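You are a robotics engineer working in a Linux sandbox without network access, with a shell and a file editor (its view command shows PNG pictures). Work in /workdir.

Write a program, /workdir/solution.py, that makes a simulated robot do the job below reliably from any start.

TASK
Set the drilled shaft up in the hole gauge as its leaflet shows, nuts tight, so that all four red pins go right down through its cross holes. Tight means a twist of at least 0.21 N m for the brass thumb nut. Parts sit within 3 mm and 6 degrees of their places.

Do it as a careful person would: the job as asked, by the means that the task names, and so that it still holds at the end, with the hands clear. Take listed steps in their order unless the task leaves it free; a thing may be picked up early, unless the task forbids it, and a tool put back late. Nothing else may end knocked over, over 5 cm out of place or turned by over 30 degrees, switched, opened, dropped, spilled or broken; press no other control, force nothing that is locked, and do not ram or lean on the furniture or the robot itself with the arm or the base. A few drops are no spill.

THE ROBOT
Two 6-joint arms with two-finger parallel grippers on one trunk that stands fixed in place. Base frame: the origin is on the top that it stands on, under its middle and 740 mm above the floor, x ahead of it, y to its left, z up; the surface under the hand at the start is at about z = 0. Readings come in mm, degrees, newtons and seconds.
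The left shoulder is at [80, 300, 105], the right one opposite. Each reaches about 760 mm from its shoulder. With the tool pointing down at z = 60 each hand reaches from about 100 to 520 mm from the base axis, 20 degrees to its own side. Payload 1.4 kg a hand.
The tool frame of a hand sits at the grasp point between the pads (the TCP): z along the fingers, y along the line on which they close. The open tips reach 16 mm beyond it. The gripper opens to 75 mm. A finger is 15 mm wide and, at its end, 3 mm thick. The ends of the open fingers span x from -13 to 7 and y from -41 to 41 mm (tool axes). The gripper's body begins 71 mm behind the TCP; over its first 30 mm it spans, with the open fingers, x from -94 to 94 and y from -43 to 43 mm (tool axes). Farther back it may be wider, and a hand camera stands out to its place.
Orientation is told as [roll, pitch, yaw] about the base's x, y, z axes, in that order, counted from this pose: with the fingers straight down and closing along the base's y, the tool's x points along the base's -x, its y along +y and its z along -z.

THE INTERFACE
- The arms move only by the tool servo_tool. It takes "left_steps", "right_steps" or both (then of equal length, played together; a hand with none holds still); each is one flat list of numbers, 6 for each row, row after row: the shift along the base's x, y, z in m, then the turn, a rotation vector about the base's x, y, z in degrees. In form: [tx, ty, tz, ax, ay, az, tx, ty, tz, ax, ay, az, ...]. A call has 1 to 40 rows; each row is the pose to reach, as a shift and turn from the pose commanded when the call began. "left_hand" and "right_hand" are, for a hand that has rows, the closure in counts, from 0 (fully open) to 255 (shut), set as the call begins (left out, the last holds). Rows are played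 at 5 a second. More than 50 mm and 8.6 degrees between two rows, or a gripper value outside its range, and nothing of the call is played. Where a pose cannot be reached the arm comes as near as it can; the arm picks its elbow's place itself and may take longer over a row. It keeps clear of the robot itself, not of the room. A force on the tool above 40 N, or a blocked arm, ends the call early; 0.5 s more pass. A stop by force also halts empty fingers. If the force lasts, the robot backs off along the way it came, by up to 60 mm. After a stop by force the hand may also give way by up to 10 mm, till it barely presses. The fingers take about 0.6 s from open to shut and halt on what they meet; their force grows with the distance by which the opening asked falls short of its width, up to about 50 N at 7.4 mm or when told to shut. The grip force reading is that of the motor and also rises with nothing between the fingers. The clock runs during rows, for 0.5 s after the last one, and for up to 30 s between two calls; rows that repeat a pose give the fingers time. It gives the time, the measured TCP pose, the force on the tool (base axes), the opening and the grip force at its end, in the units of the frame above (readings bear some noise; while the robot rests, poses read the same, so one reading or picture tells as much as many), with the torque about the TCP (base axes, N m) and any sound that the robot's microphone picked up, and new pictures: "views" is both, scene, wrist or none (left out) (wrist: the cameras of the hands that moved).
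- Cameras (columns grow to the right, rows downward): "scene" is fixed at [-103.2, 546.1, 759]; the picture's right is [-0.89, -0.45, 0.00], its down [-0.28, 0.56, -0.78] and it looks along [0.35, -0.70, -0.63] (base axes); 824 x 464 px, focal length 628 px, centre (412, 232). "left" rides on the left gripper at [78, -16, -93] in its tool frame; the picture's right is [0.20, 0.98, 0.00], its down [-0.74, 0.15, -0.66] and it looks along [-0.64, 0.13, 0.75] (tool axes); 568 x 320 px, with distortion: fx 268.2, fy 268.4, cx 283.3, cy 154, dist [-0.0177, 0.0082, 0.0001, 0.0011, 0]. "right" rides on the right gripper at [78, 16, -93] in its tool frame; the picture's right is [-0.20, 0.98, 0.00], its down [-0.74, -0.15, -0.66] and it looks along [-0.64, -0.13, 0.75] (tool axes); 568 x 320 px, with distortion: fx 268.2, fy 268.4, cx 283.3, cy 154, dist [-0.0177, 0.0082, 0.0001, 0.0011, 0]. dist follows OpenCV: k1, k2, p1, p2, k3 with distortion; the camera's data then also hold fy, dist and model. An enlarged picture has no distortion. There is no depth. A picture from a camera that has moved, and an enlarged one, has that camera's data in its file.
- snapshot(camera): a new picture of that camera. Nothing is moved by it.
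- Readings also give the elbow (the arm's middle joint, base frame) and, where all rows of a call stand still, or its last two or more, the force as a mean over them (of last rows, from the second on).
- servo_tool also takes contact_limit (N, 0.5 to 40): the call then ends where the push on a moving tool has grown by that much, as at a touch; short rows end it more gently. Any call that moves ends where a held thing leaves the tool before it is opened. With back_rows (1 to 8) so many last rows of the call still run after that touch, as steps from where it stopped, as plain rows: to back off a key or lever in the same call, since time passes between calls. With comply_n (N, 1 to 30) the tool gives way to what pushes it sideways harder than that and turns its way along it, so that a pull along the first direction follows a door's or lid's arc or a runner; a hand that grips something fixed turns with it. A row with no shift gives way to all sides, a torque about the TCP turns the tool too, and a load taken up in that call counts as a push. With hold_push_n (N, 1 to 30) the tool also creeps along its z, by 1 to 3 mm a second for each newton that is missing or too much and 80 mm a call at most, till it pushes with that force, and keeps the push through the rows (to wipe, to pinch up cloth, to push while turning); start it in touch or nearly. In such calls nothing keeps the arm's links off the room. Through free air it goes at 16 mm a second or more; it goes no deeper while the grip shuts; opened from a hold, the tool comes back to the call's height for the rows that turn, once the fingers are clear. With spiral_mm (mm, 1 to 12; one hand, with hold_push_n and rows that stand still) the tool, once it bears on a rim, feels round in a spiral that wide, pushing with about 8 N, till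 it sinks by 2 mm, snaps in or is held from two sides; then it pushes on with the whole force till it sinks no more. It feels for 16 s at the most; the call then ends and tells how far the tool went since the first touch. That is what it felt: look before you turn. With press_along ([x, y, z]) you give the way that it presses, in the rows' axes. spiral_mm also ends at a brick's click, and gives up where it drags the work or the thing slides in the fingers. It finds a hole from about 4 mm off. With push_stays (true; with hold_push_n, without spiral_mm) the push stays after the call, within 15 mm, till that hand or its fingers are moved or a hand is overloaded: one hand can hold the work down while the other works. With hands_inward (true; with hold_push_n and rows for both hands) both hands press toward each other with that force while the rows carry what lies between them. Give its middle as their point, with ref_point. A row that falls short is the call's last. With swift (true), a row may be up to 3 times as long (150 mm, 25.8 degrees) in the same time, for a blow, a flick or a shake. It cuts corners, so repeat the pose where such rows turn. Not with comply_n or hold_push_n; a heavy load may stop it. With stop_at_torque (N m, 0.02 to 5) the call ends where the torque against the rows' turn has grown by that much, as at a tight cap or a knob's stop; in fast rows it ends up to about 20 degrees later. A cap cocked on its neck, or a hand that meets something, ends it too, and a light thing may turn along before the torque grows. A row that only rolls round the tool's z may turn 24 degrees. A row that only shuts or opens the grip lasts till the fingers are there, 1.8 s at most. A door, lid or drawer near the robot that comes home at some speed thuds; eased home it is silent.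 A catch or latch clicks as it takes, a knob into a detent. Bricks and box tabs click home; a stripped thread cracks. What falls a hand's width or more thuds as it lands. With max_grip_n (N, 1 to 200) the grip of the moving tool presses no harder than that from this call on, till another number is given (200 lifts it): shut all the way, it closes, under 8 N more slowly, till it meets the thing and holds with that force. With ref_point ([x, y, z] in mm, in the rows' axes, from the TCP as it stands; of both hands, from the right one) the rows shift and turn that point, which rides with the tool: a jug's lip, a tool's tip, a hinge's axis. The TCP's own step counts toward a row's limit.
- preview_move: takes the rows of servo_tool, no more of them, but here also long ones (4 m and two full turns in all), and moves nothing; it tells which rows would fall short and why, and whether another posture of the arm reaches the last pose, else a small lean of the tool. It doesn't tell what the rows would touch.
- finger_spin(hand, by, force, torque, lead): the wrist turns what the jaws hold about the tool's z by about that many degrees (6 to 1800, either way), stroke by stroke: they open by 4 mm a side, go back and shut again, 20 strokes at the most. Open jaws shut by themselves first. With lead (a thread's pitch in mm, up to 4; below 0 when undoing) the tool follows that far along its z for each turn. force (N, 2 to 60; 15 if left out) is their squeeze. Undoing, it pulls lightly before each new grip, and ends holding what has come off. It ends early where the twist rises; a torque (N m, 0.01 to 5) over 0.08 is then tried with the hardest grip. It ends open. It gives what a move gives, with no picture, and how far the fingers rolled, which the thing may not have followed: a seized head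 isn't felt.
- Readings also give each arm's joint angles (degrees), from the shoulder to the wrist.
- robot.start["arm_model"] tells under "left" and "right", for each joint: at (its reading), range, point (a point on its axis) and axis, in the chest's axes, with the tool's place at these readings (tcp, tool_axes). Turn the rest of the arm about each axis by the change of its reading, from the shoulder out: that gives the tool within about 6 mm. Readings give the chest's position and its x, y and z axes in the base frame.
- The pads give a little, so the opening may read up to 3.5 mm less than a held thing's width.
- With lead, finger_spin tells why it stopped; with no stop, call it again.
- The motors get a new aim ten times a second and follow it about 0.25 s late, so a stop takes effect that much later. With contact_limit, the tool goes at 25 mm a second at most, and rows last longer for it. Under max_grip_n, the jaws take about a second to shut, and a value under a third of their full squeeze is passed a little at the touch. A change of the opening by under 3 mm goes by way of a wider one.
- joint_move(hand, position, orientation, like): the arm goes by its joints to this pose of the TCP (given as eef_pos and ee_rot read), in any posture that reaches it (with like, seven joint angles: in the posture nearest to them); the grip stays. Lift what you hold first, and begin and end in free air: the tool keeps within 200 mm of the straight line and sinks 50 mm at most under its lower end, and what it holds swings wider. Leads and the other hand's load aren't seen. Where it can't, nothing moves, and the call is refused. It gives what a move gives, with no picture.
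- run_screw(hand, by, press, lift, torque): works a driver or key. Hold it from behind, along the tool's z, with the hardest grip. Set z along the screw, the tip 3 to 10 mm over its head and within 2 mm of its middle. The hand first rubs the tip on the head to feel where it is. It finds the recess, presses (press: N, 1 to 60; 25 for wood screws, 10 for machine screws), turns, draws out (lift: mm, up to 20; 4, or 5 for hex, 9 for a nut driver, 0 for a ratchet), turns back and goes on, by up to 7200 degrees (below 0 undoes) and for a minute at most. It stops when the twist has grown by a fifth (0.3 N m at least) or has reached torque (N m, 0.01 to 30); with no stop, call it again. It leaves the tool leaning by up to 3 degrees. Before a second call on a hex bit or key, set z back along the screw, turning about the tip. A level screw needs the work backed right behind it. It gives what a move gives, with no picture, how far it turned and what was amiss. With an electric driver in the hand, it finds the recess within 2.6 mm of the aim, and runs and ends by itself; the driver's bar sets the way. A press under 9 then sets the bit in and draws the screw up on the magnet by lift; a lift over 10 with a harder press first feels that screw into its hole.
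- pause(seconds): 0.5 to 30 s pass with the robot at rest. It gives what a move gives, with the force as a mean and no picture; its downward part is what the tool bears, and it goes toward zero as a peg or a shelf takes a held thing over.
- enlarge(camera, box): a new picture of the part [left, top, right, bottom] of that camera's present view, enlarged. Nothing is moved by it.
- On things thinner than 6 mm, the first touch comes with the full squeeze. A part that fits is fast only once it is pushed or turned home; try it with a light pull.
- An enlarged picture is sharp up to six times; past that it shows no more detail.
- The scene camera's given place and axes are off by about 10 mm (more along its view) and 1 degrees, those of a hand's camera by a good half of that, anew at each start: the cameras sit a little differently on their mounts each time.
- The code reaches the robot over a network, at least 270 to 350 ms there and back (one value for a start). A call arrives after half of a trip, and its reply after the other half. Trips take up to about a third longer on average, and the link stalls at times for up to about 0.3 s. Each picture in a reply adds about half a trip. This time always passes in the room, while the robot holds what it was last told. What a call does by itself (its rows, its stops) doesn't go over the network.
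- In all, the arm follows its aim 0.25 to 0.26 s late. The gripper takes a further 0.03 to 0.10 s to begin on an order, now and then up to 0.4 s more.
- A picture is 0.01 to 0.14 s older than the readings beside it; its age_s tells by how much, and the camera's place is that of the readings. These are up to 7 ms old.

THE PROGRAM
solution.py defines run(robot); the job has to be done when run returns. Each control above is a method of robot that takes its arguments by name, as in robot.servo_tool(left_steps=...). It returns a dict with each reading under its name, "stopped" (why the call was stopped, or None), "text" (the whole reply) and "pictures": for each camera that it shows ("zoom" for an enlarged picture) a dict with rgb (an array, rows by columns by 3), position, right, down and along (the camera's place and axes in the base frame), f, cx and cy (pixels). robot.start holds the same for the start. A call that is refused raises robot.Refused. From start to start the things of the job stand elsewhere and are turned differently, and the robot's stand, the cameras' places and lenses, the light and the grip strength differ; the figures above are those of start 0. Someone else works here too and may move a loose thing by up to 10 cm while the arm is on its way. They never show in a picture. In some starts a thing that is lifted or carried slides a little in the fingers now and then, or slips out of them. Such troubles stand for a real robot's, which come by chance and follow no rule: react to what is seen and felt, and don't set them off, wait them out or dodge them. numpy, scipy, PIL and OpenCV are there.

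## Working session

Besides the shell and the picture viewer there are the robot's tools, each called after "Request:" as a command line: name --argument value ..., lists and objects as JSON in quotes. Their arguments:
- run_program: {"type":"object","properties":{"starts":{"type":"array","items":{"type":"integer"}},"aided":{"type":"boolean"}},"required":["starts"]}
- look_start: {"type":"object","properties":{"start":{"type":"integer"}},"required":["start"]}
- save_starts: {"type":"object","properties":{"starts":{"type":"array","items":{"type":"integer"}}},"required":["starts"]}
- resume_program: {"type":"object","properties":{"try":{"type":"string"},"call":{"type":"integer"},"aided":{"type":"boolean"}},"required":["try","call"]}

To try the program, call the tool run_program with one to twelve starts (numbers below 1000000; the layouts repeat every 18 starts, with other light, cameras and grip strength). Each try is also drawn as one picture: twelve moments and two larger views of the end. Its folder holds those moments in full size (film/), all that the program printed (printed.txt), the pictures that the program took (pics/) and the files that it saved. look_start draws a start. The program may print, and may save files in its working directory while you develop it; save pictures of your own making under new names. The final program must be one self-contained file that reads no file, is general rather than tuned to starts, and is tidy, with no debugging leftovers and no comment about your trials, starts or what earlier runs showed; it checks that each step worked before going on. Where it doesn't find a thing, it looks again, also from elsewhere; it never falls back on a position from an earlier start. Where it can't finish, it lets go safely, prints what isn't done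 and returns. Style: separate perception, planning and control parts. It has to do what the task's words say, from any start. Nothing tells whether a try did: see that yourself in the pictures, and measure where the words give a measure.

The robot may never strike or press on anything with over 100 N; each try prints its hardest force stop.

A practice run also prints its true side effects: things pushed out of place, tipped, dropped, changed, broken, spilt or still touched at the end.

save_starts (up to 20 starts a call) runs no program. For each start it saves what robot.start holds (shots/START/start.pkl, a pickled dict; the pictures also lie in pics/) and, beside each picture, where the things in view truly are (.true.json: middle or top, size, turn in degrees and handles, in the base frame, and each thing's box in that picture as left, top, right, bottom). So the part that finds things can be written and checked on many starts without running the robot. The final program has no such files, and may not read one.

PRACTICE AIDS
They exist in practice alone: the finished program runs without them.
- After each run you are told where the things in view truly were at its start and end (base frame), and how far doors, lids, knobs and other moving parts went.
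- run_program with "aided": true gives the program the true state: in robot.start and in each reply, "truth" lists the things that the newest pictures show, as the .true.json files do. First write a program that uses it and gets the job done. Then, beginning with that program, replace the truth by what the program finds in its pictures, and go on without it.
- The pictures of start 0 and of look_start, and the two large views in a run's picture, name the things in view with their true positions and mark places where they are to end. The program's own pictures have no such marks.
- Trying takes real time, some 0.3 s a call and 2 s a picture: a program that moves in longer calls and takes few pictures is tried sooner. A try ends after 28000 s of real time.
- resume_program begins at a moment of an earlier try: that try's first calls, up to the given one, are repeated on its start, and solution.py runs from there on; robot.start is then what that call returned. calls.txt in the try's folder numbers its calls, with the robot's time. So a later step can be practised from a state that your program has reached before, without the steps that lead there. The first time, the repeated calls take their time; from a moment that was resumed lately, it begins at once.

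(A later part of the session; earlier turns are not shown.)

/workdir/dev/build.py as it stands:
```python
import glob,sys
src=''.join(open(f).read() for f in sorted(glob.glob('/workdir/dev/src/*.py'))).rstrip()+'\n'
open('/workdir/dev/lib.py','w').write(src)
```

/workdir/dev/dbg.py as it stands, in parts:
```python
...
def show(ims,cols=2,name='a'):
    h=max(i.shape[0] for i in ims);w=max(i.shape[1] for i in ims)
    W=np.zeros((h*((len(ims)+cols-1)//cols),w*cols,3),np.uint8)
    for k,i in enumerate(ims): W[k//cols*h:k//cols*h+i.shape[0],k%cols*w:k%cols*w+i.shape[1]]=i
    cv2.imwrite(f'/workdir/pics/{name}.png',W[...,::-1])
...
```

```bash
cd /workdir/dev; cat t_parts.py; echo ------; cat t_base.py; echo -----; cat e2.py; echo -----; cat dbg.py; echo ----; cat truth.py; cat mont.py
```

```text
from dbg import *
import t_base
def red(c): return np.clip((c[...,0]-np.maximum(c[...,1],c[...,2]))/(c.sum(-1)+30)*8-1.2,0,1)
def yellow(c): return np.clip(((c[...,0]+c[...,1])/2-c[...,2])/(c.sum(-1)+30)*10-.4,0,1)
ALONG=pose(rotation=np.array([Y,Z,X]).T)
def vee(p,a=None):
    s=Shape(None,1.5);W,H=p['W'],p['H']
    s.prism(ALONG,[(-W,0),(W,0),(W,H),(p['vw'],H),(0,H-p['vd']),(-p['vw'],H),(-W,H)],-p['T'],p['T'])
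    for sg in (1,-1): s.solid([(x,sg*y,z) for x in(-p['T'],p['T']) for y,z in ((0,0),(W,0),(W,H),(p['vw'],H),(0,H-p['vd']))])
    return s
def nut(p,a=None):
    s=Shape(yellow,1.5);s.lathe(pose(),[(0,p['hh']),(p['R'],p['hh']),(p['R'],16),(0,16)],tinted=True);s.lathe(pose(),[(0,0),(p['hr'],0),(p['hr'],p['hh']),(0,p['hh'])],.5,True)
    s.ring(pose(),p['cr'],16,(0,1),(-1,1));return s
def bar(p,a=None):
    s=Shape(yellow,2.5);s.block((-p['L'],-p['W'],0),(p['L'],p['W'],p['H']));s.solids=[];s.solid(list(itertools.product((-116,116),(-14,14),(0,10.3))))
    for x,r,c in [(sg*x,r,c) for sg in(1,-1) for x,r,c in((p['x1'],p['r'],p['c']),(p['x2'],p['r'],p['c']),(p['x3'],p['R'],p['C']))]:
        s.ring(pose((x,0,0)),r+c,p['H'],(0,1),(-1,1));s.ring(pose((x,0,0)),r,p['H']-c*p['k'],(-1,1),(-1,0))
    return s
def shaft(p,a=None):
    s=Shape(None,2.5);s.lathe(ALONG,[(0,-p['L']),(p['r'],-p['L']),(p['r'],-p['S']),(p['R'],-p['S']),(p['R'],p['S']),(p['r'],p['S']),(p['r'],p['L']),(0,p['L'])])
    A=np.radians(np.arange(15,360,30.));rad=np.c_[np.cos(A),np.sin(A),0*A]
    for x in (p['x1'],p['x2'],p['x3'],p['x4']):
        P=p['hr']*rad;P[:,2]=np.sqrt(p['R']**2-P[:,1]**2);n=unit(P*(0,1,1));s._add(P+x*X,unit(np.cross(n,rad)),n,n,2,False)
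    return s
def pin(p,a=None):
    s=Shape(red,1.2);s.lathe(pose(),[(0,0),(p['R']-p['c'],0),(p['R'],p['c']),(p['R'],p['H']-p['c']),(p['R']-p['c'],p['H']),(0,p['H'])],tinted=True)
    if a: s.lathe(pose(),[(0,-p['L']),(p['t'],-p['L']),(p['r'],p['k']-p['L']),(p['r'],0),(0,0)])
    return s
P={'vee block':(vee,dict(W=23,H=30,T=10,vw=11,vd=11),'H T vw vd'),'brass thumb nut':(nut,dict(R=14.6,hh=5,hr=8,cr=4.8),'hh cr'),
 'gauge bar':(bar,dict(L=116,W=14,H=12,x1=13,x2=39,x3=101.4,r=1.9,c=1.3,R=4.4,C=1.4,k=1),'W H x1 x2 x3 r c R C k'),
 'drilled shaft':(shaft,dict(L=90,r=4,S=74,R=5,x1=-39,x2=-13,x3=13,x4=39,hr=1.8),'r S R x1 x2 x3 x4 hr'),'check pin':(pin,dict(R=7,c=1,H=20,L=30,t=.4,r=1.5,k=4),'c H L t r k'),
 'base':(t_base.build,dict(h=15.1,px=101.4,pr=10,ph=50.2,pc=1.5,sr=4,sh=74.4,sc=.9,dx=61,dy=13,dr=3,dh=23,dc=1,L=125,W=45),'h px pr ph pc sr sh sc dx dy dr dh dc W')}
if __name__=='__main__':
  ims=[]
  for name,(b,par,free) in P.items():
    obs=[]
    for s in (11,3):
        log,models,G=pickle.load(open(f'../runs/008_start{s}/log.pkl','rb'))
        for e in log:
            t=e['what']
            if not(t=='base'==name or isinstance(t,dict) and t['name']==name): continue
            for p in e['pics']: p.rgb=p.rgb.astype(np.float32)
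            m=models[e['side']];cam=m.camera(e['joints']);arg=None;cov=spread((3,3,3),(1,1,2))
            if name=='base': Ws=[G]
            elif name=='check pin':
                arg=t['tilt']>45
                Ws=[pose(t['centre'],rot_z(y)@rot_y(-90))@pose((0,0,5)) for y in range(0,360,20)] if arg else [pose(np.add(t['centre'],(0,0,5)))]
                if arg: cov=spread(3,(10,1,1))
            else: Ws=[pose(np.array(t['centre'])*(1,1,name=='drilled shaft'),rot_z(t['yaw']+180*(t['yaw']>0)))]
            if name=='drilled shaft': cov=spread(3,(5,1,2))
            cv=[(finger_cover(75),inverse(m.mount),1.5)];sh=b(par,arg)
            W,f=max(((W,fit_shape(sh,inverse(cam)@W,cov,e['pics'],cv,(8,4,2,1))) for W in Ws),key=lambda x:x[1].support)
            if f.score>.55: obs.append(dict(T=f.pose,guess=inverse(cam)@W,cov=cov,pics=e['pics'],covers=cv,arg=arg,cam=cam,W=W))
    print(name,len(obs))
    for r in ((2,1),(1,.6),(.6,.4)): par=bundle(b,par,free.split(),obs,3,r,verbose=r[0]<1,psig={k:2 for k in par})
    print('  scores',np.array([o['fit'].score for o in obs]))
    E=np.array([np.r_[o['W'][0,3],(o['cam']@o['T'])[:3,3]-o['W'][:3,3],turn_vector((o['cam']@o['T']@inverse(o['W']))[:3,:3])] for o in obs]);print('  x, err mean',E.mean(0),'std',E.std(0))
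    for o in (obs[0],obs[-2]): ims.append(draw(o['pics'][1],[(b(par,o['arg']),o['T'])],1,o['covers'])[:,60:-60])
  show(ims,4)
------
from dbg import *
fpar,mounts=pickle.load(open('/workdir/dev/finger.pkl','rb'))
def fingers(w):
    s=Shape()
    for sg in (1,-1):
        v=lambda L:[(x,sg*(y+w/2),z) for x,y,z in L]
        s.solid(v([(6.3,0,16),(6.3,3,16),(-7,0,14),(-7,3,14),(6.3,7.7,-12),(6.3,1,-12),(-29,1,-12),(-29,7.7,-12)]))
        s.solid(v([(6.3,7.7,-12),(6.3,1,-12),(-29,1,-12),(-29,7.7,-12),(6.3,23,-48),(6.3,23,-62),(6.3,3,-62),(-72,3,-62),(-72,15,-62)]))
    s.block((-94,-45,-90),(7,45,-62))
    return s
def teal(c):
    s=c.sum(-1)+30
    return np.clip(((c[...,1]+c[...,2])/2-c[...,0])/s*14-.35,0,1)
par=dict(h=15,px=102,pr=9,ph=52,pc=1.5,sr=4,sh=77,sc=1,dx=60,dy=13,dr=3,dh=23,dc=1,L=125,W=45)
def build(p,arg=None):
    s=Shape(teal,2.5)
    s.block((-p['L'],-p['W'],0),(p['L'],p['W'],p['h']),.5)
    for a in (-1,1):
        s.lathe(pose((a*p['px'],0,0)),[(0,p['h']),(p['pr'],p['h']),(p['pr'],p['ph']-p['pc']),(p['pr']-p['pc'],p['ph']),(p['sr'],p['ph']),(p['sr'],p['sh']-p['sc']),(p['sr']-p['sc'],p['sh']),(0,p['sh'])])
        for b in (-1,1):
            s.lathe(pose((a*p['dx'],b*p['dy'],0)),[(0,p['h']),(p['dr'],p['h']),(p['dr'],p['dh']-p['dc']),(p['dr']-p['dc'],p['dh']),(0,p['dh'])])
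    return s
if __name__=='__main__':
  obs=[];F=fingers(75);sh=build(par)
  for s,by in {11:-60,4:-60,0:-360,12:-10}.items():
    log=pickle.load(open(f'/workdir/runs/005_start{s}/log.pkl','rb'))
    B=pose((286.6,by,0),rot_z(-90))
    for i,e in enumerate(log):
        h=e['h']
        if 'kw' in e and h+'_hand' not in e['kw'] and h in e['d'].get('pictures',{}):
            pics=[Picture(e['d']['pictures'][h])]
            for z in log[i+1:i+3]:
                if 'zoom' not in z: break
                pics.append(Picture(z['d']['pictures']['zoom']))
            tool=readpose(e['d'],h);M=mounts[s,h];G=inverse(tool@M)@B
            o=dict(pics=pics,guess=G,cov=spread(8,4,inverse(B)@tool),covers=[(F,inverse(M),2)],s=s,h=h,q=readq(e['d'],h),tool=tool,B=B,told=pics[0].told,cmd=pose(e['cp'],e['cR']),F=e['d'][h+'_ft_force'])
            f=fit_shape(sh,G,o['cov'],pics[:1],o['covers'],(30,15,8,4,2));o['T']=f.pose;o['fit']=f
            obs.append(o)
  print(np.array([o['fit'].score for o in obs]))
  z=[o for o in obs if len(o['pics'])>1 and o['fit'].score>.5]
  free=[k for k in par if k not in 'LW']
  for r in ((4,3),(2,1.5),(1,.6),(.6,.4)): par=bundle(build,par,free,z,3,r)
  print({k:round(v,2) for k,v in par.items()})
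  sh=build(par)
  for o in obs:
    o['fit']=fit_shape(sh,o['guess'],o['cov'],o['pics'],o['covers'],(8,4,2,1,.6),begin=o['T']);o['T']=o['fit'].pose
    o['wide']=fit_shape(sh,o['guess'],o['cov'],o['pics'][:1],o['covers'],(1,.6),begin=o['T']).pose
  print(np.array([o['fit'].score for o in obs]))
  print('wide-vs-zoom',np.mean([as_move(o['wide']@inverse(o['T'])) for o in z],0),np.std([as_move(o['wide']@inverse(o['T'])) for o in z],0),np.mean([o['wide'][:3,3]-o['T'][:3,3] for o in z],0),np.std([o['wide'][:3,3]-o['T'][:3,3] for o in z],0))
  show([draw(p,[(sh,o['T'])],1.5,o['covers']) for o in (z[9],z[11]) for p in o['pics'][:2]])
  for o in obs: del o['pics'],o['covers']
  pickle.dump(obs,open('baseobs.pkl','wb'))
-----
from dbg import *
import t_base,truth
BY={s:(286.6,-60) for s in range(18)};BY.update({10:(287,-10),12:(287,-10),5:(237,-10),1:(287,-110),16:(286,-260),0:(287,-360),8:(287,-360)})
def which(robot):
    sc=robot.start['pictures']['scene']['position']
    for s in range(18):
        if np.allclose(json.load(open(f'/workdir/shots/{s}/pics/000_scene.json'))['position'],sc,atol=.3): return s
def pack(v,**k):
    for p in v.pictures: p.rgb=p.rgb.astype(np.uint8)
    return dict(pics=v.pictures,joints=v.joints,opening=v.opening,side=v.model.side,**k)
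def run(robot):
    s=which(robot);G=pose((*BY[s],0),rot_z(-90));log=[]
    room=[upright_box((-300,0,0),(300,30,330),0,G@pose((0,185,0),rot_x(-25))),upright_box((-900,0,0),(-330,30,330),0,G@pose((0,185,0),rot_x(-25))),upright_box((-900,-130,0),(-294,130,145),0,G)]
    unknown=Obstacles(ROBOT_BOXES+room+[upright_box((100,-900,0),(480,900,85))]);low=Obstacles(ROBOT_BOXES+room+[upright_box((100,-900,0),(480,900,40)),upright_box((-125,-45,0),(125,45,80),0,G)])
    hand=hand_spheres(75);arms={h:Arm(robot,h) for h in SIDE}
    base=t_base.build(dict(h=15.1,px=101.4,pr=10,ph=50.2,pc=1.5,sr=4,sh=74.4,sc=.9,dx=61,dy=13,dr=3,dh=23,dc=1,L=125,W=45))
    PARK=np.array([-35,-15,85,80,90,0.])
    def go(a,q,ob,**k):
        a.follow(route(a.model,a.aim,q,ob,hand),**k)
    for a in arms.values():
        a.follow([straight(a.model,a.tool,shifted(a.tool,(-10,0,90)))]);go(a,PARK,unknown)
    for h,a in arms.items():
        if h=='left' and G[1,3]<-200: continue
        V=[]
        for q in varied_viewpoints(a.model,G[:3,3]+15*Z,unknown,a.aim,9):
            go(a,q,unknown,look=True);V.append(View(a))
        mean=Picture(a.reply['pictures'][h]);mean.rgb=np.mean([v.pictures[0].rgb for v in V],0)
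        sc=a.model.find_mount(mean);S=[]
        for v in V:
            f=fit_shape(base,inverse(v.camera)@G,spread(8,4,inverse(G)@a.model.tool(v.joints)),v.pictures,[v.hand_cover],(30,15,8,4,2,1))
            if f.score>.7: S.append((v.joints,f.pose))
            log.append(pack(v,what='cal',fit=f))
        print(h,'mount',sc,as_move(inverse(MOUNTS[h])@a.model.mount),len(S),a.model.calibrate(G,S),a.model.offsets,a.model.sag,as_move(a.model.stand))
        for x,y in itertools.product((-130,110),(330,110) if h=='right' else (-110,-230) ):
            for _ in (0,):
                q,sight=best_viewpoint(a.model,carry(G,(y,x,0)),320,unknown,a.aim)
                if q is not None: go(a,q,unknown,look=True);log.append(pack(View(a),what='survey'))
        if s in (11,3):
          for t in truth.things(s):
            c=np.array(t['centre'])
            if any(w in t['name'] for w in('check pin','vee','brass thumb','gauge bar','drilled')) and (c[1]>0)==(h=='left'):
              for off in ((0,) if t['size'][0]<100 else (-85,0,85)):
                p=c+rot_z(t['yaw'])@(off,0,0);sh=[]
                for k in range(3 if t['size'][0]<100 else 2):
                    q,sight=best_viewpoint(a.model,p,190,low,a.aim,sh)
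                    if q is None: continue
                    sh+=[sight,sight];go(a,q,low,look=True);v=View(a);a.zoom(v,carry(inverse(v.camera),p+32*np.r_[np.eye(3),-np.eye(3)]),6);log.append(pack(v,what=t))
          if h=='right':
            for off in (-80,80):
                p=carry(G,(off,0,35));sh=[]
                for k in range(3):
                    q,sight=best_viewpoint(a.model,p,190,low,a.aim,sh)
                    sh+=[sight,sight];go(a,q,low,look=True);v=View(a);a.zoom(v,carry(inverse(v.camera),p+40*np.r_[np.eye(3),-np.eye(3)]),6);log.append(pack(v,what='base'))
        go(a,PARK,unknown)
    pickle.dump((log,{h:a.model for h,a in arms.items()},G),open('log.pkl','wb'))
-----
from lib import *
import pickle,json,glob
np.set_printoptions(precision=2,suppress=True,linewidth=180)
def draw(pic,items,scale=2,covers=()):
    im=cv2.resize(pic.rgb.astype(np.uint8),None,fx=scale,fy=scale,interpolation=cv2.INTER_CUBIC)
    for it in items:
        sh,T=it[:2]; col=it[2] if len(it)>2 else (255,0,255)
        eye=inverse(T)[:3,3];e=sh.edges_from(eye);P=carry(T,e[:,:3]);f=~sh.hides(eye,e[:,:3],-.3)&(P[:,2]>10)
        for c,cp,m in covers:
            b=inverse(cp);f&=~c.hides(b[:3,3],carry(b,P),m)
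        for u in (pic.project(P[f])+.5)*scale-.5:
            cv2.circle(im,(int(u[0]*16),int(u[1]*16)),12,col,-1,cv2.LINE_AA,4)
    return im
def show(ims,cols=2,name='a'):
    h=max(i.shape[0] for i in ims);w=max(i.shape[1] for i in ims)
    W=np.zeros((h*((len(ims)+cols-1)//cols),w*cols,3),np.uint8)
    for k,i in enumerate(ims): W[k//cols*h:k//cols*h+i.shape[0],k%cols*w:k%cols*w+i.shape[1]]=i
    cv2.imwrite(f'/workdir/pics/{name}.png',W[...,::-1])
def readpose(d,h): return pose(d[h+'_eef_pos'],Rotation.from_euler('xyz',d[h+'_ee_rot'],degrees=True).as_matrix()@DOWN)
def readq(d,h): return np.array(d[h+'_joint angles'])[[0,1,3,4,5,6]]
def bundle(build,par,free,obs,iters=4,reach=(2,1,.6,.5),psig=None,verbose=True):
    """obs: list of dict(T,guess,cov,pics,covers,arg)"""
    par=dict(par);par0=dict(par)
    for it in range(iters):
        n=len(free);A=np.diag([1/(psig or {}).get(k,5.)**2 for k in free]);b=-A@np.array([par[k]-par0[k] for k in free]);sc=[];cache={}
        for o in obs:
            arg=o.get('arg')
            if arg not in cache: cache[arg]=(build(par,arg),[build({**par,k:par[k]+1e-4},arg) for k in free])
            sh,shs=cache[arg]
            f=fit_shape(sh,o['guess'],o['cov'],o['pics'],o.get('covers',()),reach,begin=o['T']);o['T']=f.pose;o['fit']=f;sc.append(f.score)
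            m=EdgeMatches(sh,f.pose,o['pics'],o.get('covers',()),reach[-1]*(2 if it<iters-2 else 1))
            if m.count<6: continue
            now,J=m.linearise(f.pose);w=np.maximum(.4*m.spans,.8);r,bel=m.weigh(now,w);W=m.weights*bel/w**2
            eye=inverse(f.pose)[:3,3];e0=sh.edges_from(eye)
            D=[]
            for s2 in shs:
                e1=s2.edges_from(eye)
                D.append(np.sum(J[:,:3]*(e1-e0)[m.indices,:3],1)/1e-4 if len(e1)==len(e0) else np.zeros(len(J)))
            D=np.array(D).T;P=np.linalg.inv(o['cov'])
            H=J.T@(J*W[:,None])+P;g=J.T@(W*r)-P@as_move(inverse(o['guess'])@f.pose);B=D.T@(J*W[:,None])
            A+=D.T@(D*W[:,None])-B@np.linalg.solve(H,B.T);b+=D.T@(W*r)-B@np.linalg.solve(H,g)
        d=np.linalg.solve(A,b)
        for k,x in zip(free,d): par[k]+=float(x)
    if verbose: print('score %.2f'%np.mean(sc),' '.join('%s=%.2f(%.2f)'%(k,par[k],s) for k,s in zip(free,np.sqrt(np.diag(np.linalg.inv(A))))))
    return par
----
import json,glob
def things(s):
    T={}
    for c in ('scene','left','right'):
        j=json.load(open(f'/workdir/shots/{s}/pics/000_{c}.true.json'))
        for t in j['things']: T[(t['name'],tuple(t['centre']))]=t
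    return [t for k,t in sorted(T.items())]
if __name__=='__main__':
  for s in range(18):
    print(s,' | '.join('%s %s y%.0f%s'%(t['name'].replace('check ','').replace('brass thumb ','').replace('single shaft ','').replace('drilled ','').replace(' block','').replace('gauge ',''),','.join('%.0f'%x for x in t['centre']),t['yaw'],' t%d'%t['tilt'] if t['tilt'] else '') for t in things(s) if any(w in t['name'] for w in('pin','vee','brass thumb','gauge bar','drilled','hole gauge base'))))
import sys
from PIL import Image,ImageDraw
def mont(files,out,cols=2,scale=1):
    ims=[Image.open(f).convert('RGB') for f in files]
    ims=[i.resize((int(i.width*scale),int(i.height*scale)),Image.LANCZOS) if scale!=1 else i for i in ims]
    w=max(i.width for i in ims);h=max(i.height for i in ims)
    W=Image.new('RGB',(w*cols,h*((len(ims)+cols-1)//cols)))
    for k,i in enumerate(ims):
        W.paste(i,((k%cols)*w,(k//cols)*h)); ImageDraw.Draw(W).text(((k%cols)*w+3,(k//cols)*h+3),files[k].split('/')[-1],fill=(255,0,255))
    W.save(out)
if __name__=='__main__':
    mont(sys.argv[4:],'/workdir/pics/'+sys.argv[1]+'.png',int(sys.argv[2]),float(sys.argv[3]))
```

View /workdir/start0/pics/000_scene.png

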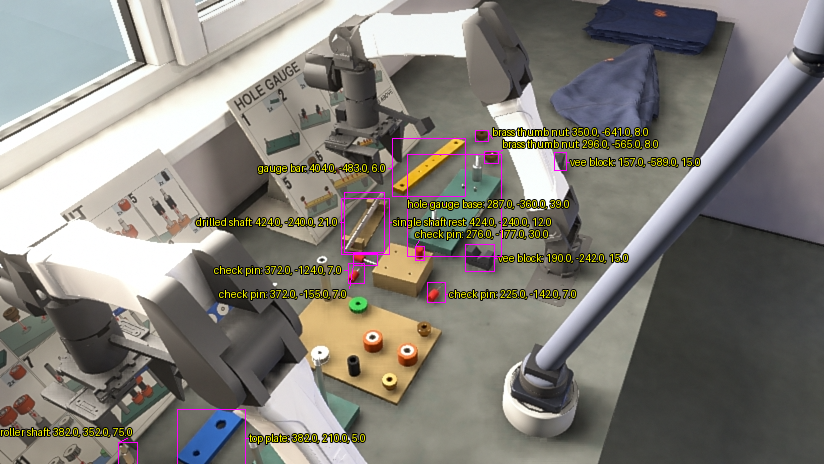

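```bash
cd /workdir/dev; python3 truth.py; python3 - <<'E'
import json
j=json.load(open('/workdir/shots/0/pics/000_scene.true.json'))
print([k for k in j]); 
for t in j['things']: print({k:v for k,v in t.items() if k!='box'})
E
```

```text
0 nut 296,-565,8 y57 | nut 350,-641,8 y47 | pin 225,-142,7 y175 t90 | pin 276,-177,30 y96 | pin 372,-155,7 y88 t90 | pin 372,-124,7 y-177 t90 | shaft 424,-240,21 y-82 | bar 404,-483,6 y-99 | hole base 287,-360,39 y-90 | vee 157,-589,15 y-4 | vee 190,-242,15 y-93
1 nut 182,-400,8 y-101 | nut 286,-317,8 y-164 | pin 168,79,7 y-93 t90 | pin 173,30,7 y37 t90 | pin 336,107,30 y95 | pin 339,63,30 y95 | shaft 421,4,21 y-111 | bar 411,-346,6 y-107 | vee 161,-71,15 y151 | vee 245,-375,15 y54
2 nut 345,-281,8 y72 | nut 372,-189,8 y44 | pin 205,108,7 y117 t90 | pin 345,204,7 y113 t90 | shaft 433,120,21 y-74 | bar 444,-255,6 y96 | pin holder 311,140,18 y-90 | vee 167,57,15 y70 | vee 193,-267,15 y148
3 nut 233,-336,8 y22 | nut 291,-263,8 y-119 | pin 134,98,7 y-144 t90 | pin 169,188,7 y109 t90 | pin 322,125,30 y-90 t4 | pin 351,185,30 y77 | shaft 417,65,21 y-88 | bar 430,-260,6 y-89 | pin holder 324,169,18 y-103 | vee 158,1,15 y166 | vee 416,-62,15 y-116
4 nut 284,-318,8 y-166 | nut 348,-259,8 y134 | pin 117,136,7 y-96 t90 | pin 319,120,30 y81 | pin 363,114,30 y81 | pin 369,157,30 y81 | shaft 427,65,21 y-90 | bar 427,-190,6 y-90 | vee 239,-249,15 y-15 | vee 372,-48,15 y106
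5 nut 294,-242,8 y-18 | nut 333,-119,8 y-18 | pin 98,176,7 y-25 t90 | pin 239,168,30 y90 | pin 300,145,7 y-45 t90 | pin 316,233,7 y163 t90 | shaft 384,157,21 y-102 | bar 401,-139,6 y-89 | pin holder 261,190,18 y-90 | vee 150,-221,15 y-21 | vee 298,-381,15 y49
6 nut 357,-231,8 y162 | nut 368,-131,8 y124 | pin 127,123,7 y-32 t90 | pin 289,118,30 y90 | pin 333,162,30 y90 | pin 341,88,7 y-78 t90 | shaft 415,55,21 y-88 | bar 420,-175,6 y-90 | pin holder 311,140,18 y-90 | vee 242,-255,15 y-19 | vee 397,-338,15 y-69
7 nut 236,-337,8 y77 | nut 300,-261,8 y61 | pin 178,126,30 y159 | pin 183,211,30 y90 t5 | pin 237,181,30 y82 | pin 351,143,7 y31 t90 | shaft 439,120,21 y-85 | bar 427,-182,6 y102 | vee 149,-5,15 y3 | vee 342,-423,15 y-33
8 nut 333,-655,8 y-130 | nut 357,-594,8 y170 | pin 136,-129,7 y179 t90 | pin 363,-150,30 y83 | pin 379,-205,7 y-21 t90 | shaft 431,-205,21 y-91 t1 | bar 428,-544,6 y-83 | hole base 287,-360,39 y-90 | pin holder 338,-169,18 y-97 | vee 70,-491,15 y-106 | vee 192,-320,15 y53
9 nut 245,-389,8 y60 | nut 361,-262,8 y161 | pin 151,128,7 y80 t90 | pin 204,101,30 y89 | pin 248,100,30 y89 | pin 249,144,30 y89 | shaft 399,41,21 y-69 | bar 428,-210,6 y-90 | vee 160,-16,15 y128 | vee 279,-271,15 y31
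10 nut 268,-202,8 y-88 | nut 342,-257,8 y89 | pin 117,87,7 y-150 t90 | pin 280,191,30 y86 | pin 324,188,30 y86 | pin 361,234,7 y-172 t90 | shaft 415,121,21 y-85 | bar 422,-131,6 y-96 | pin holder 304,211,18 y-94 | vee 185,-234,15 y62 | vee 279,-306,15 y-49
11 nut 240,-221,8 y164 | nut 310,-228,8 y129 | pin 259,137,30 y63 | pin 279,176,30 y63 | pin 318,156,30 y63 | pin 383,51,7 y51 t90 | shaft 450,94,21 y-89 | bar 434,-146,6 y80 | vee 159,-168,15 y-79 | vee 193,-325,15 y65
12 nut 335,-170,8 y-95 | nut 350,-234,8 y46 | pin 161,227,7 y-25 t90 | pin 307,194,30 y90 | pin 352,238,30 y90 | pin 359,156,7 y-87 t90 | shaft 427,120,21 y-91 | bar 421,-112,6 y-88 | pin holder 330,216,18 y-90 | vee 181,-184,15 y-9 | vee 189,-52,15 y-35
13 nut 254,-249,8 y-116 | nut 325,-288,8 y12 | pin 224,113,7 y-86 t90 | pin 316,144,30 y96 | pin 355,192,30 y96 | pin 359,148,30 y96 | shaft 432,100,21 y-95 | bar 424,-193,6 y-93 | vee 95,-25,15 y60 | vee 157,-149,15 y-89
14 nut 337,-345,8 y13 | nut 368,-256,8 y-61 | pin 154,176,7 y-142 t90 | pin 317,134,30 y97 | pin 356,183,30 y97 | pin 360,118,30 y-61 t2 | shaft 427,65,21 y-90 | bar 426,-209,6 y-92 | vee 223,-275,15 y-134 | vee 288,-250,15 y134
15 nut 327,-279,8 y-68 | nut 436,-150,8 y85 | pin 191,206,7 y-87 t90 | pin 318,108,30 y90 | pin 362,108,30 y90 | pin 362,152,30 y90 | shaft 428,50,21 y-88 | bar 446,-302,6 y96 | vee 176,-199,15 y68 | vee 271,-298,15 y-167
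16 nut 319,-424,8 y101 | nut 336,-487,8 y-2 | pin 103,-169,7 y-123 t90 | pin 149,-4,7 y162 t90 | pin 378,-78,7 y158 t90 | shaft 427,-135,21 y-90 | bar 414,-389,6 y-94 | hole base 286,-260,39 y-90 | vee 126,-492,15 y1 | vee 261,-485,15 y-51
17 nut 187,-204,8 y44 | nut 356,-253,8 y88 | pin 174,84,7 y55 t90 | pin 178,150,7 y-144 t90 | pin 364,208,29 y-156 t7 | shaft 410,111,21 y-91 | bar 407,-158,6 y87 | pin holder 326,173,18 y-79 | vee 177,35,15 y-80 | vee 212,-288,15 y24
['time_s', 'things']
{'name': 'vee block', 'centre': [157.0, -589.0, 15.0], 'size': [20.0, 46.0, 30.0], 'yaw': -4.0, 'tilt': 0, 'foot_top_z': [0.0, 30.0]}
{'name': 'vee block', 'centre': [190.0, -242.0, 15.0], 'size': [20.0, 46.0, 30.0], 'yaw': -93.0, 'tilt': 0, 'foot_top_z': [0.0, 30.0]}
{'name': 'drilled shaft', 'centre': [424.0, -240.0, 21.0], 'size': [180.0, 10.0, 10.0], 'yaw': -82.0, 'tilt': 0, 'foot_top_z': [16.0, 26.0]}
{'name': 'gauge bar', 'centre': [404.0, -483.0, 6.0], 'size': [232.0, 28.0, 12.0], 'yaw': -99.0, 'tilt': 0, 'foot_top_z': [0.0, 12.0]}
{'name': 'check pin', 'centre': [225.0, -142.0, 7.0], 'size': [14.0, 14.0, 50.0], 'yaw': 175.0, 'tilt': 90, 'foot_top_z': [0.0, 14.0]}
{'name': 'check pin', 'centre': [372.0, -124.0, 7.0], 'size': [14.0, 14.0, 50.0], 'yaw': -177.0, 'tilt': 90, 'foot_top_z': [-1.0, 15.0]}
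{'name': 'check pin', 'centre': [276.0, -177.0, 30.0], 'size': [14.0, 14.0, 50.0], 'yaw': 96.0, 'tilt': 0, 'foot_top_z': [5.0, 55.0]}
{'name': 'check pin', 'centre': [372.0, -155.0, 7.0], 'size': [14.0, 14.0, 50.0], 'yaw': 88.0, 'tilt': 90, 'foot_top_z': [-3.0, 17.0]}
{'name': 'brass thumb nut', 'centre': [296.0, -565.0, 8.0], 'size': [30.0, 30.0, 16.0], 'yaw': 57.0, 'tilt': 0, 'foot_top_z': [0.0, 16.0]}
{'name': 'brass thumb nut', 'centre': [350.0, -641.0, 8.0], 'size': [30.0, 30.0, 16.0], 'yaw': 47.0, 'tilt': 0, 'foot_top_z': [0.0, 16.0]}
{'name': 'roller shaft', 'centre': [382.0, 352.0, 75.0], 'size': [10.0, 10.0, 130.0], 'yaw': 90.0, 'tilt': 0, 'foot_top_z': [10.0, 140.0]}
{'name': 'single shaft rest', 'centre': [424.0, -240.0, 12.0], 'size': [144.0, 40.0, 23.0], 'yaw': -82.0, 'tilt': 0, 'foot_top_z': [0.0, 23.0]}
{'name': 'toothed pulley', 'centre': [322.0, 352.0, 15.0], 'size': [26.0, 26.0, 14.0], 'yaw': 90.0, 'tilt': 0, 'foot_top_z': [8.0, 22.0]}
{'name': 'top plate', 'centre': [382.0, 210.0, 5.0], 'size': [164.0, 40.0, 10.0], 'yaw': -90.0, 'tilt': 0, 'foot_top_z': [0.0, 10.0]}
{'name': 'hole gauge base', 'centre': [287.0, -360.0, 39.0], 'size': [250.0, 90.0, 77.0], 'yaw': -90.0, 'tilt': 0, 'foot_top_z': [0.0, 77.0]}
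{'name': 'long pillar', 'centre': [382.0, 464.0, 52.0], 'size': [16.0, 16.0, 88.0], 'yaw': 90.0, 'tilt': 0, 'foot_top_z': [8.0, 96.0]}
```

```bash
cd /workdir/dev; python3 build.py; cat > t_show.py <<'E'
from dbg import *
ims=[]
for f in ('008_start11','009_start8','009_start12'):
    log,models,G=pickle.load(open(f'../runs/{f}/log.pkl','rb'))
    print(f,len(log),[ (e['side'][0],e['what'] if isinstance(e['what'],str) else 'T') for e in log][:40])
    ims+=[e['pics'][0].rgb for e in log if e['what']=='survey'][:4]
show(ims,3)
E
python3 t_show.py
```

```text
008_start11 68 [('r', 'cal'), ('r', 'cal'), ('r', 'cal'), ('r', 'cal'), ('r', 'cal'), ('r', 'cal'), ('r', 'cal'), ('r', 'cal'), ('r', 'cal'), ('r', 'survey'), ('r', 'survey'), ('r', 'survey'), ('r', 'survey'), ('r', 'T'), ('r', 'T'), ('r', 'T'), ('r', 'T'), ('r', 'T'), ('r', 'T'), ('r', 'T'), ('r', 'T'), ('r', 'T'), ('r', 'T'), ('r', 'T'), ('r', 'T'), ('r', 'T'), ('r', 'T'), ('r', 'T'), ('r', 'T'), ('r', 'T'), ('r', 'T'), ('r', 'base'), ('r', 'base'), ('r', 'base'), ('r', 'base'), ('r', 'base'), ('r', 'base'), ('l', 'cal'), ('l', 'cal'), ('l', 'cal')]
009_start8 13 [('r', 'cal'), ('r', 'cal'), ('r', 'cal'), ('r', 'cal'), ('r', 'cal'), ('r', 'cal'), ('r', 'cal'), ('r', 'cal'), ('r', 'cal'), ('r', 'survey'), ('r', 'survey'), ('r', 'survey'), ('r', 'survey')]
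009_start12 26 [('r', 'cal'), ('r', 'cal'), ('r', 'cal'), ('r', 'cal'), ('r', 'cal'), ('r', 'cal'), ('r', 'cal'), ('r', 'cal'), ('r', 'cal'), ('r', 'survey'), ('r', 'survey'), ('r', 'survey'), ('r', 'survey'), ('l', 'cal'), ('l', 'cal'), ('l', 'cal'), ('l', 'cal'), ('l', 'cal'), ('l', 'cal'), ('l', 'cal'), ('l', 'cal'), ('l', 'cal'), ('l', 'survey'), ('l', 'survey'), ('l', 'survey'), ('l', 'survey')]
```

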